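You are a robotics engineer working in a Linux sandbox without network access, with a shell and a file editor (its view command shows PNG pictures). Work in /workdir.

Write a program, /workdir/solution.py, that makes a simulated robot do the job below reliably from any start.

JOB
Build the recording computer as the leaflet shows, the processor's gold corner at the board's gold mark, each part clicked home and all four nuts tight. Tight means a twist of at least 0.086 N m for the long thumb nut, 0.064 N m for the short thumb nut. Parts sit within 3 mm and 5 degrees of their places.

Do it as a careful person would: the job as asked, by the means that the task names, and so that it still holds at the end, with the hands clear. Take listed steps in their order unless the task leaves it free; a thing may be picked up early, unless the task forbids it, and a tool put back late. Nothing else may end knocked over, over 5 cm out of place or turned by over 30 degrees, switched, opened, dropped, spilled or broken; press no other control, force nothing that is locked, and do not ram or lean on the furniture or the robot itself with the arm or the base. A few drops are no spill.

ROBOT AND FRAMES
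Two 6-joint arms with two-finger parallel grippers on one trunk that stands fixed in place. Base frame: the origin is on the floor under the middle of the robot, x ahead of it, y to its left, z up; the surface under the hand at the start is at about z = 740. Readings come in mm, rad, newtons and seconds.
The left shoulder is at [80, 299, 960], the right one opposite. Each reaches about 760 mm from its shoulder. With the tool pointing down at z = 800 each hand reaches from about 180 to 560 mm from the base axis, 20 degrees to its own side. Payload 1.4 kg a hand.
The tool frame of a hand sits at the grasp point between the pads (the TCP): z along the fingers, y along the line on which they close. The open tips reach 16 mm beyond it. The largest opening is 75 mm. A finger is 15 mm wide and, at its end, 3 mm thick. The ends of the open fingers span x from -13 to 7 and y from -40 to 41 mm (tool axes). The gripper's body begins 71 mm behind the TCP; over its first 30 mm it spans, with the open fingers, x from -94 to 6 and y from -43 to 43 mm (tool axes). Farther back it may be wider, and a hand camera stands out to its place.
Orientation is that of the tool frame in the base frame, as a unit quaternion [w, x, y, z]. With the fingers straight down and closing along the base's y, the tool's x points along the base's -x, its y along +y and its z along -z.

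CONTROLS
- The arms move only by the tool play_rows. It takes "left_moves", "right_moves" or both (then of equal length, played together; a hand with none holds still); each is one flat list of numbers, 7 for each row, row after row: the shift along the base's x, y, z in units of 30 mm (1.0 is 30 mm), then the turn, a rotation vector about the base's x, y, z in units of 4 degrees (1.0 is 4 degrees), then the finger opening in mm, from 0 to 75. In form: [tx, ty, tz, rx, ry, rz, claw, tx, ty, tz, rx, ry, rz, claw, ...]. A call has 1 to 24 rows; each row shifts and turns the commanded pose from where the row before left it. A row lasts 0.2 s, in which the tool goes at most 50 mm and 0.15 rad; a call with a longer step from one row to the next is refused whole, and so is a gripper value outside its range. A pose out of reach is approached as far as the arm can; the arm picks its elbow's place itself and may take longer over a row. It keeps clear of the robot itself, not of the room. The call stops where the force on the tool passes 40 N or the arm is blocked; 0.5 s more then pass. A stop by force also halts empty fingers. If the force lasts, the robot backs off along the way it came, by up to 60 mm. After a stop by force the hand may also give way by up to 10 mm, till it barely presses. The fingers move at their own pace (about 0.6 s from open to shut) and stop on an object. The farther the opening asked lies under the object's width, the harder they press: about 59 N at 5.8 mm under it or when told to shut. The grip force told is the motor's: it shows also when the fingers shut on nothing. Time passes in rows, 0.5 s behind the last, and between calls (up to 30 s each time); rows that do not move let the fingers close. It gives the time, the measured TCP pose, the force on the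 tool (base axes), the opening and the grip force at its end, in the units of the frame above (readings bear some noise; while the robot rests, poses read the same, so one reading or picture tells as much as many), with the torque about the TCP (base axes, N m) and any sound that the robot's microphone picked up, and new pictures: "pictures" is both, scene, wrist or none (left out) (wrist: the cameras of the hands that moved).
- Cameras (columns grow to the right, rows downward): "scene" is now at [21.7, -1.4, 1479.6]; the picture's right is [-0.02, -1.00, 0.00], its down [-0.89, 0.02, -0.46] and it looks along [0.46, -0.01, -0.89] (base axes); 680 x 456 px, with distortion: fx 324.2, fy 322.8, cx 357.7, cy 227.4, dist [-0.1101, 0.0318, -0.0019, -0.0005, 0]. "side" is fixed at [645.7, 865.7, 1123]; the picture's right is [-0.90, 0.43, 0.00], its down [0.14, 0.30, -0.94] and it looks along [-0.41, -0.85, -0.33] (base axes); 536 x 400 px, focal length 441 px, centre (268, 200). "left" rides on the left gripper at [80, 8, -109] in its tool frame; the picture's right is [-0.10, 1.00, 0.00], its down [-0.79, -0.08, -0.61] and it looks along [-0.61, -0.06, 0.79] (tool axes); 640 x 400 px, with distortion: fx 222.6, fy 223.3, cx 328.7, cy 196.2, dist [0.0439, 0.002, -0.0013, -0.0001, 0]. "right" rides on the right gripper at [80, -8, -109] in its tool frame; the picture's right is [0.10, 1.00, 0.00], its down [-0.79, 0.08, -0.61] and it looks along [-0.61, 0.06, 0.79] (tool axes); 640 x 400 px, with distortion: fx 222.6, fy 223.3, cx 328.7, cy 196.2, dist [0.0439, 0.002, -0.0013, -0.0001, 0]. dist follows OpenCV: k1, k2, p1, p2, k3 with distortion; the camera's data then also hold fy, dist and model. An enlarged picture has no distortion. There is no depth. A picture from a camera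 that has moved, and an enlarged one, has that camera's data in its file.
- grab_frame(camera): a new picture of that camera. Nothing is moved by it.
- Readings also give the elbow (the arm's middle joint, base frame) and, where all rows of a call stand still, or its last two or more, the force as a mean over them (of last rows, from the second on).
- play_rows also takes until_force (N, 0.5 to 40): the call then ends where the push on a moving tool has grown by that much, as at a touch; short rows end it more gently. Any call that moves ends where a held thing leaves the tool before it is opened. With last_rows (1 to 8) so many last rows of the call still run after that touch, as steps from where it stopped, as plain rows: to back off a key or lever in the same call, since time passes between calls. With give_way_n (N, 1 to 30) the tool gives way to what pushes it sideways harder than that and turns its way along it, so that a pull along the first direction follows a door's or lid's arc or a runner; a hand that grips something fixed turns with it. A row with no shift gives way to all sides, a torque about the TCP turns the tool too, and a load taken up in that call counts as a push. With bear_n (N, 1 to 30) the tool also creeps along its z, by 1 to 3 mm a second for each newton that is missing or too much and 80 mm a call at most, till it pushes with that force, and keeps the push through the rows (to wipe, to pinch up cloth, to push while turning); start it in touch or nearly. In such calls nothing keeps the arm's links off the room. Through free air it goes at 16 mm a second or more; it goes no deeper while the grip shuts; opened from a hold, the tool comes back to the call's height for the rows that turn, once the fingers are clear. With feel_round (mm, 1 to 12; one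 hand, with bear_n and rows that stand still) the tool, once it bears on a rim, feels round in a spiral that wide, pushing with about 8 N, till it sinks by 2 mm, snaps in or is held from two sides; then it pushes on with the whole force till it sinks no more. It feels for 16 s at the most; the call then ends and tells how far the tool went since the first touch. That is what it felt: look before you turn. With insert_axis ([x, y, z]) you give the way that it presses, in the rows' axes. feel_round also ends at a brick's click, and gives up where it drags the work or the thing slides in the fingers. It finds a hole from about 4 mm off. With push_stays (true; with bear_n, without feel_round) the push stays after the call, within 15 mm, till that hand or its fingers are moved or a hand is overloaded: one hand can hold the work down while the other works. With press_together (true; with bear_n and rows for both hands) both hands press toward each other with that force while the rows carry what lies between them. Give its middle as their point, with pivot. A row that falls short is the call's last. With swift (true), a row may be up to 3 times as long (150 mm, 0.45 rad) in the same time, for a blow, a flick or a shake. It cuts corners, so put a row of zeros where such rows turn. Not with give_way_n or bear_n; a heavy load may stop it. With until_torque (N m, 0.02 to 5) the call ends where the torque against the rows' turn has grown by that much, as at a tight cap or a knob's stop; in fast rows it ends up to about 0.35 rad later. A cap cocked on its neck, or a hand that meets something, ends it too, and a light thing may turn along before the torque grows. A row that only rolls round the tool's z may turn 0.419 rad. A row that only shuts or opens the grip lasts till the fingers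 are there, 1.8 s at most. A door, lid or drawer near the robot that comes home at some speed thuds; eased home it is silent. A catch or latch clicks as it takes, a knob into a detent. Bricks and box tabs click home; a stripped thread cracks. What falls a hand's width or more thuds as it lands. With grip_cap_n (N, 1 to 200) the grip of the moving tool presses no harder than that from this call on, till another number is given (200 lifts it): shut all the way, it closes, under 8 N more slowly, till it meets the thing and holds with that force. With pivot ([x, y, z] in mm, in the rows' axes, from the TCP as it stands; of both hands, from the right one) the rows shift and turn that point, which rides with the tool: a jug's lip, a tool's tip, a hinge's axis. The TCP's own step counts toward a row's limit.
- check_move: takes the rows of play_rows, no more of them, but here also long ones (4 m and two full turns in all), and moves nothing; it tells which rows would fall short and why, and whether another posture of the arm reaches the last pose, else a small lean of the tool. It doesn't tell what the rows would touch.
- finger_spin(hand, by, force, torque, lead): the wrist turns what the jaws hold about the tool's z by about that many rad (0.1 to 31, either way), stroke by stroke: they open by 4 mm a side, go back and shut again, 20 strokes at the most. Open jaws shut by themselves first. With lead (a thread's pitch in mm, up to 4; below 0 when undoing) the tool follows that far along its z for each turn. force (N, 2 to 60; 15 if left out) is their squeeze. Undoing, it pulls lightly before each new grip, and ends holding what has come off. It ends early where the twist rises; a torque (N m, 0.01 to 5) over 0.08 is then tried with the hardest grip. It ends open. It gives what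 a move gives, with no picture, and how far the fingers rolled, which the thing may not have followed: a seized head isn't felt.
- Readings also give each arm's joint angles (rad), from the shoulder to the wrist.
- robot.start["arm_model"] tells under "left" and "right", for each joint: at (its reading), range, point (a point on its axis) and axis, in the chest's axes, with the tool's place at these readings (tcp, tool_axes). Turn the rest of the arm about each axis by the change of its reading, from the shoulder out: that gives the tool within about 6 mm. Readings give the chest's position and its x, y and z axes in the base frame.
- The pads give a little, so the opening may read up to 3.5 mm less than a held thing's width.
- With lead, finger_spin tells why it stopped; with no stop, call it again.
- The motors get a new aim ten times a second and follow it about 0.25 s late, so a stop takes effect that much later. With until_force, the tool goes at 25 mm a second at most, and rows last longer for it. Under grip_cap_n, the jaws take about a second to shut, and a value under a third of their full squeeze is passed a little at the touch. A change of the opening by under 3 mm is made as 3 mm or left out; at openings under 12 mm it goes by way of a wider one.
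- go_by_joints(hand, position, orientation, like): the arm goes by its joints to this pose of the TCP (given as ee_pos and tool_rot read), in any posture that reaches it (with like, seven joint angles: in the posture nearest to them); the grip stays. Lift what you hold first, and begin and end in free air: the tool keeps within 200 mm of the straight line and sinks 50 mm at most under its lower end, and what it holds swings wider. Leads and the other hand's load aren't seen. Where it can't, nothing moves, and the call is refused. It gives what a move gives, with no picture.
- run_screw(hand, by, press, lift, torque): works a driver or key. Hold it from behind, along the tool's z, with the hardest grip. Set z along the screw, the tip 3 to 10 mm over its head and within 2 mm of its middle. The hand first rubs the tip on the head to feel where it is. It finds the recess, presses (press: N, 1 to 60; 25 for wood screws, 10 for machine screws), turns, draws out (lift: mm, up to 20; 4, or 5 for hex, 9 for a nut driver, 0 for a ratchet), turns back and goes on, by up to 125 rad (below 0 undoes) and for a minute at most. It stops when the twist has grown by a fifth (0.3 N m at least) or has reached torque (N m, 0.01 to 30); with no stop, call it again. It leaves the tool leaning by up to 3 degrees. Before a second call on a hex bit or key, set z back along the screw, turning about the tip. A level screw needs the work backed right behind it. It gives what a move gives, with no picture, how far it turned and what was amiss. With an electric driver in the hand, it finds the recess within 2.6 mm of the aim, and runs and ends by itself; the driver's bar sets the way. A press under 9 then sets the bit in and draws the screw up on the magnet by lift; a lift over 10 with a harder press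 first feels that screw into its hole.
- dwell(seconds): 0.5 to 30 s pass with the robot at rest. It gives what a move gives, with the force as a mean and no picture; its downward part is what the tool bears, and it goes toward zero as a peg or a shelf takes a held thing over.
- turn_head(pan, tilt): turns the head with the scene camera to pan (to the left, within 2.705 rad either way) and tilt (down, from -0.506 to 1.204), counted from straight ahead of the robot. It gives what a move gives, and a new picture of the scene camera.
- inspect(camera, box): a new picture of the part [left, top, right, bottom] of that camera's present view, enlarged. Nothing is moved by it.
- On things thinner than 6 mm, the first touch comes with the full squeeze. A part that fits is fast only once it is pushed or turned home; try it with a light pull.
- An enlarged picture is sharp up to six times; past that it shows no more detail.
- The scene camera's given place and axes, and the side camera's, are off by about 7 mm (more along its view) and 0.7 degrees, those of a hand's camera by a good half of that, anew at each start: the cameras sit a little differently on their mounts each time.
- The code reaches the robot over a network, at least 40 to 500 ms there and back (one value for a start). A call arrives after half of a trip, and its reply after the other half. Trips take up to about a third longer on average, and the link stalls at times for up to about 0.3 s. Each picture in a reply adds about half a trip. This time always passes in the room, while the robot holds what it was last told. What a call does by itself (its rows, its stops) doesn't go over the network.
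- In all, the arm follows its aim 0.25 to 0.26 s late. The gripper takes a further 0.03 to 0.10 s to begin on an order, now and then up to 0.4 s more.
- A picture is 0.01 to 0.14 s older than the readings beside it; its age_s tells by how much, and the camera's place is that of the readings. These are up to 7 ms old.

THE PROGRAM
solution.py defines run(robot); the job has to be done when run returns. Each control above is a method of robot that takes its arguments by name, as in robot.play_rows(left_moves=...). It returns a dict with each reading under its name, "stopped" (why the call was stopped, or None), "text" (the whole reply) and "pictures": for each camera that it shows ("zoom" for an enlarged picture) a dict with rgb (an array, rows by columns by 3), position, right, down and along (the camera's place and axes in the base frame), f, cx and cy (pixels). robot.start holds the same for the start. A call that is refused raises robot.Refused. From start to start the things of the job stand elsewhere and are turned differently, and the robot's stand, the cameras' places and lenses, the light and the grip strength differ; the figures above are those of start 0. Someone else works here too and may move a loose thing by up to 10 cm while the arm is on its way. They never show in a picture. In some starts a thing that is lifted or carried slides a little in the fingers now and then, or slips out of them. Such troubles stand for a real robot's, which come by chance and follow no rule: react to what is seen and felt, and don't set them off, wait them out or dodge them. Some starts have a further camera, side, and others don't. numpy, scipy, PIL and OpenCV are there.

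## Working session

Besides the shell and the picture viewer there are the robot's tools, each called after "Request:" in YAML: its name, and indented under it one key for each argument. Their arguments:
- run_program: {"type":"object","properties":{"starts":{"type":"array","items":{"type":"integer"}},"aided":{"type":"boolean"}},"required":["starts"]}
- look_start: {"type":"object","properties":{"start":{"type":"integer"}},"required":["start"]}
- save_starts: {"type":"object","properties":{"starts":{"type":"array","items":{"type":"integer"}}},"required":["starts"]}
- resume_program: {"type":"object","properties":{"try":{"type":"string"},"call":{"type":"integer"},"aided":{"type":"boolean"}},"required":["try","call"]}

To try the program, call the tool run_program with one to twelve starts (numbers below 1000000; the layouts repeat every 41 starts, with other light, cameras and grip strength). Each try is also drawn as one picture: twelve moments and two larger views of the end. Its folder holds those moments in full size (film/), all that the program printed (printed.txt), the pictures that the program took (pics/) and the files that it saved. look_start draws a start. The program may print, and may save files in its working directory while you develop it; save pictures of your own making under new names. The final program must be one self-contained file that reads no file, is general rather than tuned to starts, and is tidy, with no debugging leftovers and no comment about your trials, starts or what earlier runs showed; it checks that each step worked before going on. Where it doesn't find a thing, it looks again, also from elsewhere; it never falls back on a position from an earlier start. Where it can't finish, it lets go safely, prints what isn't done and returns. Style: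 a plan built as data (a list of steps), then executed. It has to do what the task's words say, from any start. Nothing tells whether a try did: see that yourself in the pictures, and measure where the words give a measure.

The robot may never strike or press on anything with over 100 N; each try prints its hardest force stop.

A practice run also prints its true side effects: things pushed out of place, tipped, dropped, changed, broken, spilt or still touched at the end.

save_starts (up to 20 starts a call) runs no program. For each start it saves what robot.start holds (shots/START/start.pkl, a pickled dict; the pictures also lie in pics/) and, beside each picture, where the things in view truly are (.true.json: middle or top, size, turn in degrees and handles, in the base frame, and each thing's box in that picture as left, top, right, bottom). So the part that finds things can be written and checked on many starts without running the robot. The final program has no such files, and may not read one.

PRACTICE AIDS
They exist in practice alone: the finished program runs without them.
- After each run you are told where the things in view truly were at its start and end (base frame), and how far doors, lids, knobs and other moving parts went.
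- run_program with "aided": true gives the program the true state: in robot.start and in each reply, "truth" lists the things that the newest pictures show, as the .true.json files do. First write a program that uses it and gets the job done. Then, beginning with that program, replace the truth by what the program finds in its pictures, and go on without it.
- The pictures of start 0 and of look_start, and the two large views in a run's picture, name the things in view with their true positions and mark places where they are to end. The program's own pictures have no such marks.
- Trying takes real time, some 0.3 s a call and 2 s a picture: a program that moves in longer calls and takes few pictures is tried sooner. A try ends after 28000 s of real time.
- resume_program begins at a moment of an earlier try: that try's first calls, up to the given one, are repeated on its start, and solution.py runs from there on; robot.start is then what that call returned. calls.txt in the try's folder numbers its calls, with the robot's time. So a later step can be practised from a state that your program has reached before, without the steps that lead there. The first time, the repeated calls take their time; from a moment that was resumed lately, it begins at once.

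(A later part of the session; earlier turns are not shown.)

```bash
cd /workdir && cat src/c_vision.py src/devlog.py build.py
```

```text
from b_models import *


# ---------------------------------------------------------------- pictures

def camera_pose(shot):
    told = axes(*unit(np.array([shot["right"], shot["down"], shot["along"]], float)))
    return at(turn(turn_of(told)), shot["position"])


class Picture:
    """An undistorted picture, the pose of the camera that took it, and the bodies that stood in its way."""

    def __init__(self, rgb, f, centre, pose, screens=()):
        self.rgb = rgb
        self.f = f
        self.centre = np.array(centre, float)
        self.pose = pose
        self.screens = list(screens)
        self.size = np.array(rgb.shape[1::-1])
        self.cache = {}

    def cut(self, points, grain=0.0):
        """The part that shows these points, made no finer than a grain in mm; None if they are out of sight."""
        if apply(inv(self.pose), points)[:, 2].min() < 10:
            return self
        pixels = self.project(points)
        low, high = (np.clip(p, 0, self.size).astype(int) for p in (pixels.min(0), pixels.max(0)))
        if (high - low).min() < 12:
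            return None
        rgb = self.rgb[low[1]:high[1], low[0]:high[0]]
        scale = min(1.0, self.grain(points).mean() / max(grain, 1e-6))
        if scale < 1:
            rgb = cv2.resize(rgb, None, fx=scale, fy=scale, interpolation=cv2.INTER_AREA)
        return Picture(rgb, self.f * scale, (self.centre - low + 0.5) * scale - 0.5, self.pose, self.screens)

    def from_above(self, xs, ys, z, cell):
        """The picture as it would be with the camera turned straight down, showing a rectangle at height z."""
        size = int((xs[1] - xs[0]) / cell), int((ys[1] - ys[0]) / cell)
        part = self.cut(np.array(list(itertools.product(xs, ys, [z]))), 0.7 * cell)
        if part is None:
            return None
        laid, valid = part.plan_view(shift(xs[0], ys[1], z) @ np.diag([cell, -cell, 1, 1]), size)
        centre = (self.eye[0] - xs[0]) / cell, (ys[1] - self.eye[1]) / cell
        view = Picture(laid, (self.eye[2] - z) / cell, centre, axes(X, -Y, -Z, self.eye), self.screens)
        view.valid = cv2.erode(valid, np.ones((5, 5)))
        return view

    def free_of(self, bodies, margin=0):
        """A mask of the pixels where none of the bodies shows."""
        mask = np.zeros(self.size[::-1], np.uint8)
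        for shape, T in bodies:
            for corners in shape.corners:
                points = apply(T, corners)
                if apply(inv(self.pose), points)[:, 2].min() > 5:
                    cv2.fillConvexPoly(mask, cv2.convexHull(self.project(points).astype(np.int32)), 1)
        return 1 - cv2.dilate(mask, np.ones((2 * margin + 1,) * 2))

    @property
    def eye(self):
        return self.pose[:3, 3]

    def project(self, points):
        p = apply(inv(self.pose), points)
        return self.f * p[..., :2] / np.maximum(p[..., 2:], 1.0) + self.centre

    def rays(self, pixels):
        p = (np.asarray(pixels, float) - self.centre) / self.f
        return np.concatenate([p, np.ones_like(p[..., :1])], -1) @ self.pose[:3, :3].T

    def on_level(self, pixels, z):
        way = self.rays(pixels)
        return self.eye + way * (z - self.eye[2]) / way[..., 2:]

    def inside(self, pixels, border=3):
        return ((pixels > border) & (pixels < self.size - 1 - border)).all(-1)

    def grain(self, points):
        """Millimetres per pixel at these points."""
        return np.maximum(apply(inv(self.pose), points)[..., 2], 1.0) / self.f

    def slopes(self, points):
        """How the pixels of points move as the points move: n x 2 x 3."""
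        p = apply(inv(self.pose), points)
        R = self.pose[:3, :3].T
        return (R[None, :2] - (p[:, :2] / p[:, 2:])[:, :, None] * R[None, 2:]) * (self.f / p[:, 2])[:, None, None]

    def smooth(self, sigma=0.7):
        if sigma not in self.cache:
            self.cache[sigma] = cv2.GaussianBlur(self.rgb.astype(np.float32), (0, 0), sigma)
        return self.cache[sigma]

    def plan_view(self, grid, size, image=None):
        """The picture laid on a plane; grid takes (column, row, 0) to the world. Also gives where it is valid."""
        K = np.array([[self.f, 0, self.centre[0]], [0, self.f, self.centre[1]], [0, 0, 1]])
        H = K @ (inv(self.pose) @ grid)[:3, [0, 1, 3]]
        laid = cv2.warpPerspective(self.rgb if image is None else image, H, size, borderMode=cv2.BORDER_REPLICATE,
                                   flags=cv2.INTER_LINEAR | cv2.WARP_INVERSE_MAP)
        full = np.pad(np.ones(self.size[::-1] - 4, np.uint8), 2)
        valid = cv2.warpPerspective(full, H, size, flags=cv2.INTER_NEAREST | cv2.WARP_INVERSE_MAP)
        ahead = H[2, 0] * np.arange(size[0]) + H[2, 1] * np.arange(size[1])[:, None] + H[2, 2] > 1
        return laid, valid & ahead


def mosaic(tiles):
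    """One picture from overlapping enlargements by the same camera."""
    f = np.median([tile.f for tile in tiles])
    spans = np.array([(np.array([[0, 0], tile.size]) - tile.centre) * f / tile.f for tile in tiles])
    low = spans.min((0, 1))
    whole = np.zeros(tuple((spans.max((0, 1)) - low)[::-1].astype(int) + 2) + (3,), np.uint8)
    filled = np.zeros(whole.shape[:2], np.uint8)
    for tile, span in zip(tiles, spans):
        (left, top), (right, bottom) = (span - low).astype(int) + [[2], [-2]]
        scale = f / tile.f
        A = np.c_[scale * np.eye(2), -scale * tile.centre - low - (left, top)]
        laid = cv2.warpAffine(tile.rgb, A, (right - left, bottom - top), flags=cv2.INTER_CUBIC)
        depth = cv2.distanceTransform(np.pad(np.ones(laid.shape[:2], np.uint8), 1), cv2.DIST_L1, 3)[1:-1, 1:-1]
        area = slice(top, bottom), slice(left, right)
        whole[area] = cv2.blendLinear(laid, whole[area], depth, filled[area].astype(np.float32))
        filled[area] = np.maximum(filled[area], np.minimum(depth, 255))
    return Picture(whole, f, -low, tiles[0].pose)


def sample(image, pixels):
    shape = pixels.shape[:-1]
    pixels = pixels.reshape(-1, 2).astype(np.float32)
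    count = len(pixels)
    pixels = np.pad(pixels, ((0, 256 - count % 256), (0, 0))).reshape(-1, 256, 2)
    values = cv2.remap(image, pixels, None, cv2.INTER_LINEAR, borderMode=cv2.BORDER_REPLICATE)
    return values.reshape((-1,) + image.shape[2:])[:count].reshape(shape + image.shape[2:])


def rigid_slopes(points, pivot):
    """How points move with a small turn about a pivot and a small shift: n x 3 x 6."""
    arms = points - pivot
    return np.concatenate([np.stack([np.cross(a, arms) for a in (X, Y, Z)], -1),
                           np.broadcast_to(np.eye(3), (len(points), 3, 3))], -1)


def spread(degrees, mm):
    """Information matrix of a pose that is known this well in each axis."""
    return np.diag(np.r_[rad(np.ones(3) * degrees), np.ones(3) * mm] ** -2.0)


def spread_in(frame, pose, degrees, mm):
    """Information matrix of a pose that is known this well about the axes and at the origin of a frame."""
    R = frame[:3, :3].T
    A = np.vstack([np.c_[R, 0 * R], R @ rigid_slopes(frame[None, :3, 3], pose[:3, 3])[0]])
    return A.T @ spread(degrees, mm) @ A


# ---------------------------------------------------------------- texture charts, by which a camera finds its pose

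def texture(rgb, sigma):
    grey = np.log(rgb.astype(np.float32).mean(2) + 12)
    fine = cv2.GaussianBlur(grey, (0, 0), sigma) - cv2.GaussianBlur(grey, (0, 0), 3.5 * sigma)
    return fine / np.sqrt(cv2.GaussianBlur(fine * fine, (0, 0), 6 * sigma) + 1e-5)


class Chart:
    """The texture of a flat surface, laid out from pictures of known pose."""

    def __init__(self, pictures, frame, xs, ys, z, cell, patch):
        self.frame = frame
        self.cell = cell
        self.half = int(patch / cell / 2)
        self.grid = shift(xs[0], ys[0], z) @ np.diag([cell, cell, 1, 1])
        self.size = int((xs[1] - xs[0]) / cell), int((ys[1] - ys[0]) / cell)
        total = np.zeros(self.size[::-1] + (4,), np.float32)
        for picture in pictures:
            laid, valid = picture.plan_view(frame @ self.grid, self.size)
            weight = cv2.distanceTransform(np.pad(valid, 1), cv2.DIST_L2, 3)[1:-1, 1:-1, None] ** 2
            total += np.dstack([laid, valid]) * weight
        self.rgb = total[..., :3] / (total[..., 3:] + 1e-6)
        self.valid = (total[..., 3] > 0).astype(np.uint8)
        self.texture = texture(self.rgb, 1.2)

    def forget(self, picture, bodies):
        """Blanks what the bodies covered in a picture."""
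        free = picture.free_of(bodies, 2)
        self.valid &= picture.plan_view(self.frame @ self.grid, self.size, free)[0]

    def points(self, cells):
        cells = np.asarray(cells, float)
        return apply(self.frame @ self.grid, np.concatenate([cells, 0 * cells[..., :1]], -1))

    def cells(self, points):
        return apply(np.linalg.inv(self.frame @ self.grid), points)[..., :2]

    def patches(self, picture, bodies, most):
        """Middles of patches of the chart that the picture should show freely and sharply."""
        h = self.half
        cells = np.mgrid[h:self.size[0] - h:h, h:self.size[1] - h:h].reshape(2, -1).T
        cells = cells[cv2.blur(self.valid.astype(np.float32), (2 * h + 1, 2 * h + 1))[cells[:, 1], cells[:, 0]] > 0.9]
        middles = self.points(cells)
        sight = middles - picture.eye
        coarse = picture.grain(middles) * norm(sight, axis=1) / np.maximum(-sight[:, 2], 1)
        cells = cells[picture.inside(picture.project(middles)) & (coarse < 4.0 * self.cell)]
        probes = self.points(cells[:, None] + 0.8 * h * np.array(list(itertools.product((-1, 0, 1), repeat=2))))
        free = picture.inside(picture.project(probes), 0).all(1)
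        cells, probes = cells[free], probes[free]
        covered = hidden(bodies + picture.screens, picture.eye, probes.reshape(-1, 3) + 0.3 * Z).reshape(-1, 9)
        cells = cells[covered.sum(1) <= 1]
        return cells[np.random.default_rng(0).permutation(len(cells))[:most]]

    def matches(self, picture, cells, reach):
        """For each patch that is found: its point, its pixel and the weights of its two directions."""
        h, r = self.half, int(reach / self.cell) + 2
        if not len(cells):
            return []
        low = cells.min(0) - h - r - 8
        size = tuple(int(v) for v in cells.max(0) + h + r + 9 - low)
        finest = np.percentile(picture.grain(self.points(cells)), 30)
        source = picture.smooth(round(max(0.3, 0.4 * self.cell / finest), 1))
        seen = texture(picture.plan_view(self.frame @ self.grid @ shift(*low), size, source)[0], 1.2)
        found = []
        for cell in cells:
            (x, y), (u, v) = cell, cell - low
            score = cv2.matchTemplate(seen[v - h - r:v + h + r + 1, u - h - r:u + h + r + 1],
                                      self.texture[y - h:y + h + 1, x - h:x + h + 1], cv2.TM_CCOEFF_NORMED)
            _, best, _, (i, j) = cv2.minMaxLoc(score)
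            if best < 0.5 or min(i, j) == 0 or max(i, j) == 2 * r:
                continue
            s = score[j - 1:j + 2, i - 1:i + 2]
            twist = (s[0, 2] + s[2, 0] - s[0, 0] - s[2, 2]) / 4
            bend = np.array([[2 * best - s[1, 0] - s[1, 2], twist], [twist, 2 * best - s[0, 1] - s[2, 1]]])
            firm, ways = np.linalg.eigh(bend)
            firm = np.maximum(firm, 1e-3)
            offset = ways @ (ways.T @ [s[1, 2] - s[1, 0], s[2, 1] - s[0, 1]] / 2 / firm)
            place = self.points(cell + [i - r, j - r] + np.clip(offset, -1, 1))
            weights = (ways * np.sqrt(firm / (1.05 - best))).T @ self.frame[:2, :2].T / self.cell
            found.append((self.points(cell), picture.project(place), 3.0 * weights))
        return found


def locate(picture, charts, bodies, reach, degrees, mm):
    """Corrects the picture's pose by the charts. Gives the number of agreeing patches and the pose's covariance."""
    guess, prior = picture.pose, spread(degrees, mm)
    agreeing, information = 0, prior
    while True:
        found = [m for chart in charts for m in chart.matches(picture, chart.patches(picture, bodies, 160), reach)]
        if len(found) < 6:
            picture.pose = guess
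            return 0, np.linalg.inv(prior)
        points, pixels, weights = (np.array(column) for column in zip(*found))

        def misfit():
            seen = picture.on_level(pixels, points[:, 2:])
            way = (seen - picture.eye) / (seen - picture.eye)[:, 2:]
            J = rigid_slopes(seen, picture.eye)
            return np.einsum("nij,nj->ni", weights, (points - seen)[:, :2]), weights @ (J - way[:, :, None] * J[:, 2:])[:, :2]

        if reach > 4:
            miss, J = misfit()
            picks = np.random.default_rng(0).integers(len(points), size=(400, 4))
            A, b = J[picks].reshape(-1, 8, 6), miss[picks].reshape(-1, 8, 1)
            steps = np.linalg.solve(A.transpose(0, 2, 1) @ A + prior, A.transpose(0, 2, 1) @ b)[..., 0]
            votes = np.exp(-((miss - np.einsum("nij,kj->kni", J, steps)) ** 2).sum(2) / 30).sum(1)
            picture.pose = nudged(picture.pose, steps[votes.argmax()])
        for scale in (5, 3, 2, 1.5, 1.5, 1.5):
            miss, J = misfit()
            trust = 1 / (1 + (miss ** 2).sum(1) / scale ** 2) ** 2
            information = np.einsum("n,nij,nik->jk", trust, J, J) + prior
            pull = np.einsum("n,nij,ni->j", trust, J, miss) + prior @ step_to(picture.pose, guess)
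            picture.pose = nudged(picture.pose, np.linalg.solve(information, pull))
        agreeing = int((trust > 0.25).sum())
        if reach <= 3:
            return agreeing, np.linalg.inv(information)
        reach = 3 if reach <= 12 else 8


# ---------------------------------------------------------------- fitting shapes to the edges in pictures

def contrast(change, level):
    """Strength of a change of colour; a change of hue counts more than one of light."""
    change = change / (level + 20)
    light = change.mean(-1, keepdims=True)
    return np.sqrt(light[..., 0] ** 2 + 4 * ((change - light) ** 2).sum(-1))


def visible_edges(picture, shape, pose, bodies):
    """Indices into the shape's outline, points, directions and weights of the edges that the picture should show."""
    rows = shape.outline(apply(inv(pose), picture.eye))
    points, tangents = apply(pose, rows[:, :3]), rows[:, 3:6] @ pose[:3, :3].T
    keep = np.flatnonzero(picture.inside(picture.project(points))
                          & (abs((tangents * unit(points - picture.eye)).sum(1)) < 0.95))
    keep = keep[~hidden([(shape, pose)], picture.eye, points[keep])]
    keep = keep[~hidden(bodies, picture.eye, points[keep])]
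    keep = keep[~hidden(picture.screens, picture.eye, points[keep], 0.5)]
    return keep, points[keep], tangents[keep], rows[keep, 7]


def edge_offsets(picture, points, tangents, reach):
    """For each edge point: the way across it, how far off (mm) the likeliest edge in the picture lies, how clear it is."""
    grain = picture.grain(points)
    slopes = picture.slopes(points)
    along = unit(np.einsum("nij,nj->ni", slopes, tangents))
    across = along[:, ::-1] * [-1, 1]
    span = np.clip(reach / grain, 2.0, 40.0)
    steps = np.linspace(-1, 1, 25 if span.max() < 10 else 61)
    gap = (span * (steps[1] - steps[0]))[:, None]
    pixels = picture.project(points)[:, None] + across[:, None] * (span[:, None] * steps)[..., None]
    image = picture.smooth()
    before, after = (sum(sample(image, pixels + (0.7 * s * across + t * along)[:, None]) for t in (-2, 0, 2)) / 3
                     for s in (-1, 1))
    strength = contrast(after - before, (before + after).mean(1, keepdims=True) / 2)
    left, middle, right = strength[:, :-2], strength[:, 1:-1], strength[:, 2:]
    clear = middle ** 2 / (middle ** 2 + 0.07 ** 2) * ((middle >= left) & (middle >= right))
    best = (clear * middle ** 0.3 * np.exp(-1.2 * steps[1:-1] ** 2)).argmax(1)[:, None]
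    left, middle, right, clear = (np.take_along_axis(a, best, 1) for a in (left, middle, right, clear))
    fine = np.clip((right - left) / (2 * np.maximum(2 * middle - left - right, 1e-6)), -1, 1)
    offsets = (span[:, None] * steps[best + 1] + fine * gap)[:, 0]
    return np.einsum("ni,nij->nj", across, slopes) * grain[:, None], offsets * grain, clear[:, 0]


def fit(shape, pose, pictures, bodies, prior, reaches=(3, 1.5, 0.8), guess=None):
    """Moves a shape onto its edges. Gives the pose, the share of its edges that were found, and the information."""
    guess = pose if guess is None else guess
    share, information = 0.0, prior
    for reach in reaches:
        seen = [(p, *visible_edges(p, shape, pose, bodies)[1:]) for p in pictures]
        seen = [(p, apply(inv(pose), points), tangents, weights) for p, points, tangents, weights in seen if len(points) > 3]
        if not seen:
            return pose, 0.0, prior
        for _ in range(3):
            columns = []
            for picture, local, tangents, weights in seen:
                points = apply(pose, local)
                ways, offsets, clear = edge_offsets(picture, points, tangents, reach)
                J = np.einsum("ni,nij->nj", ways, rigid_slopes(points, pose[:3, 3]))
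                columns.append((J, offsets, clear, weights, picture.grain(points) + 0.15))
            J, offsets, clear, weights, grain = (np.concatenate(c) for c in zip(*columns))
            step = np.zeros(6)
            for scale in (0.8, 0.5, 0.3, 0.3):
                scale = np.maximum(scale * reach, 0.7 * grain)
                trust = weights * clear / (1 + ((offsets - J @ step) / scale) ** 2) ** 2 / (grain + 0.3 * scale) ** 2
                information = J.T @ (J * trust[:, None]) + prior
                step = np.linalg.solve(information, J.T @ (trust * offsets) + prior @ step_to(pose, guess))
            pose = nudged(pose, step)
            share = (weights * clear * np.exp(-((offsets - J @ step) / (1.3 * grain)) ** 2)).sum() / weights.sum()
    return pose, share, information


# ---------------------------------------------------------------- searching for shapes

HUES = {"red": (-8, 26, 0.35), "orange": (-53, 15, 0.5), "gold": (-82, 16, 0.5), "green": (186, 28, 0.17),
        "blue": (130, 26, 0.38), "purple": (67, 25, 0.35)}


def chroma(rgb):
    light = np.log(rgb.astype(np.float32) + 4)
    return light[..., ::2] - light[..., 1:2]


def likeness(rgb, wood, colour):
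    """From 0 to 1: how much each pixel has a colour, given the chroma of the wood as this camera sees it."""
    a, b = np.moveaxis(chroma(rgb) - np.float32(wood), -1, 0)
    if colour == "grey":
        return np.clip((0.77 * b - 0.64 * a - 0.07) / 0.1, 0, 1) * np.clip((0.3 - np.hypot(a + 0.2, b - 0.25)) / 0.08, 0, 1)
    hue, width, least = HUES[colour]
    off = abs((np.degrees(np.arctan2(b - 0.14, a + 0.12)) - hue + 180) % 360 - 180)
    return np.clip((width - off) / 5 + 0.5, 0, 1) * np.clip((np.hypot(a + 0.12, b - 0.14) - least) / 0.1, 0, 1)


def edge_field(picture, blur):
    """At each pixel, how clearly an edge runs nearby, as a vector at twice the edge's angle."""
    image = picture.smooth(0.8)
    level = image.mean(2, keepdims=True) + 20
    changes = [cv2.Sobel(image, -1, dx, 1 - dx) / level / 4 for dx in (1, 0)]
    gx, gy = (np.dstack([g.mean(2), 2 * (g - g.mean(2, keepdims=True))]) for g in changes)
    xx, yy, xy = (gx * gx).sum(2), (gy * gy).sum(2), (gx * gy).sum(2)
    field = np.dstack([yy - xx, -2 * xy]) / (xx + yy + 0.13 ** 2)[..., None]
    field = cv2.GaussianBlur(field, (0, 0), blur) * max(1.0, 1.1 * blur)
    return field / np.maximum(norm(field, axis=2, keepdims=True), 1)


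def hunt(picture, wood, shape, poses, radius, cell, bodies):
    """Slides the shape, in each of the poses, over the table by up to a radius. Gives (score, pose), best first."""
    middle, size = shape.ball()
    x, y, z = apply(poses[0], middle)
    half = int(size * norm(picture.eye - (x, y, z)) / (picture.eye[2] - z) / cell) + 3
    reach = (half + 0.5) * cell + radius
    view = picture.from_above(pm(reach, x), pm(reach, y), z, cell)
    if view is None:
        return []
    layers = np.dstack([edge_field(view, 1.0)] + [likeness(view.smooth(), wood, colour) for colour in shape.spots])
    layers = (layers * (view.valid * view.free_of(bodies + view.screens))[..., None]).astype(np.float32)
    corner = view.project([x, y, z]) - half
    found = []
    for pose in poses:
        stamp = np.zeros((2 * half + 1, 2 * half + 1, layers.shape[2]), np.float32)

        def mark(points, layer, values):
            u, v = np.clip(np.round(view.project(points) - corner), 0, 2 * half).astype(int).T
            np.add.at(stamp, (v, u, layer), values)

        eye = apply(inv(pose), view.eye)
        rows = shape.outline(eye)
        rows = rows[~shape.hides(eye, rows[:, :3])]
        points = apply(pose, rows[:, :3])
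        along = unit(view.project(points + rows[:, 3:6] @ pose[:3, :3].T) - view.project(points))
        weights = rows[:, 6] / rows[:, 6].sum()
        mark(points, 0, weights * (along[:, 0] ** 2 - along[:, 1] ** 2))
        mark(points, 1, weights * 2 * along[:, 0] * along[:, 1])
        for layer, spots in enumerate(shape.spots.values(), 2):
            spots = spots[~shape.hides(eye, spots)]
            mark(apply(pose, spots), layer, 0.5 / len(shape.spots) / max(len(spots), 1))
        _, score, _, place = cv2.minMaxLoc(cv2.matchTemplate(layers, stamp, cv2.TM_CCORR))
        found.append((score, shift(*(place - corner) * [cell, -cell]) @ pose))
    return sorted(found, key=lambda entry: -entry[0])


def recognise(pictures, shape, pose, bodies, prior):
    """Tries many poses that the prior allows and fits the likeliest. Gives the best and the share of its edges found."""
    steps = np.random.default_rng(0).normal(size=(4000, 6)) @ np.linalg.cholesky(np.linalg.inv(prior)).T
    turns = Rotation.from_rotvec(steps[:, :3]).as_matrix().transpose(0, 2, 1)
    scores, tracks = np.zeros(len(steps)), []
    for picture in pictures:
        _, points, tangents, weights = visible_edges(picture, shape, pose, bodies)
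        if len(points) < 8:
            continue
        along = unit(np.einsum("nij,nj->ni", picture.slopes(points), tangents))
        stamp = np.c_[along[:, 0] ** 2 - along[:, 1] ** 2, 2 * along[:, 0] * along[:, 1]] * weights[:, None]
        skip = 1 + len(points) // 160
        grain = picture.grain(points).mean()
        field = edge_field(picture, round(max(0.5 / grain, 1.0), 1))
        pixels = np.concatenate([picture.project((points[::skip] - pose[:3, 3]) @ turns[k] + pose[:3, 3] + steps[k, None, 3:])
                                 .astype(np.float32) for k in np.split(np.arange(len(steps)), 8)])
        scores += skip * (sample(field, pixels) * stamp[::skip]).sum((1, 2))
        tracks.append(pixels[:, ::4] * np.float32(grain))
    if not tracks:
        return pose, 0.0
    tries, tracks = [], np.concatenate(tracks, 1)
    for _ in range(4):
        best = scores.argmax()
        tries.append(fit(shape, nudged(pose, steps[best]), pictures, bodies, prior, (1.6, 0.8), pose)[:2])
        scores[abs(tracks - tracks[best]).max((1, 2)) < 1.5] = -np.inf
    return max(tries, key=lambda entry: entry[1] - 0.004 * step_to(pose, entry[0]) @ prior @ step_to(pose, entry[0]))


def colour_share(picture, wood, shape, pose, bodies):
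    """How well the picture shows the shape's colours where they should be."""
    shares = []
    for colour, spots in shape.spots.items():
        points = apply(pose, spots)
        points = points[picture.inside(picture.project(points))]
        points = points[~hidden([(shape, pose)] + bodies + picture.screens, picture.eye, points)]
        if len(points) > 2:
            shares.append(likeness(sample(picture.smooth(), picture.project(points)), wood, colour).mean())
    return np.mean(shares) if shares else 0.5
"""dev only: logging hooks, stripped by the build"""
import os,sys,time,numpy as np
sys.path.insert(0,'/workdir/dev')
inrun='/runs/' in os.getcwd()
state={'n':0,'rig':None,'truth':{}}
def LOG(*a):
    if inrun:
        r=state['rig']; np.set_printoptions(precision=1,suppress=True,linewidth=200)
        a=[str(x).replace('np.float64','') for x in a if x is not None and not (isinstance(x,str) and not x)]
        with open('log.txt','a') as f: f.write(' '.join(a+(['@%d/%.0f cpu%.0f'%(r.robot.n,r.readings['time'],time.process_time())] if r and not a[0].startswith('  ') else []))+'\n')
def ST(A,B):
    from a_geometry import step_to
    s=step_to(A,B); return '[%.1f %.1f %.1f|%.1f %.1f %.1f]'%tuple(np.r_[np.degrees(s[:3]),s[3:]])
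def SHOT(picture,bodies,name):
    if inrun and picture is not None:
        import hook,cv2
        r=state['rig']; state['n']+=1
        cv2.imwrite('o%04d_%d%s.jpg'%(r.robot.n,state['n']%10,name),hook.draw(picture,bodies)[...,::-1],[cv2.IMWRITE_JPEG_QUALITY,85])
def MARK(job,name):
    if inrun:
        import hook; hook.checkpoint(job,state['rig']); LOG('=====',name)
def RESUME(worker,left):
    import hook
    spy=hook.Spy(worker.rig.robot); worker.rig.robot=spy; got=hook.restore(spy)
    if got: worker,left=got[0],left[-got[1]:]
    state['rig']=worker.rig
    return worker,left
"""python build.py dev|final"""
import sys,glob,re
if sys.argv[1]=='dev':
    import shutil,time,os
    d='/workdir/snap/%d'%time.time(); shutil.copytree('/workdir/src',d,ignore=shutil.ignore_patterns('__pycache__'))
    open('/workdir/solution.py','w').write("import sys; sys.path.insert(0,'%s')\nfrom i_job import *\n"%d)
else:
    parts=[]
    for f in sorted(glob.glob('/workdir/src/[a-i]_*.py')):
        lines=[]
        for l in open(f).read().split('\n'):
            if re.match(r'from [a-i]_\w+ import \*',l) or l.endswith('# dev') or re.match(r'\s*(LOG|SHOT|MARK)\(',l): continue
            lines.append(l.replace('# final: ',''))
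        parts.append('\n'.join(lines).strip('\n'))
    head=open('/workdir/src/header.txt').read()
    open(sys.argv[2] if len(sys.argv)>2 else '/workdir/solution.py','w').write(head+'\n\n\n'.join(parts)+'\n')
```

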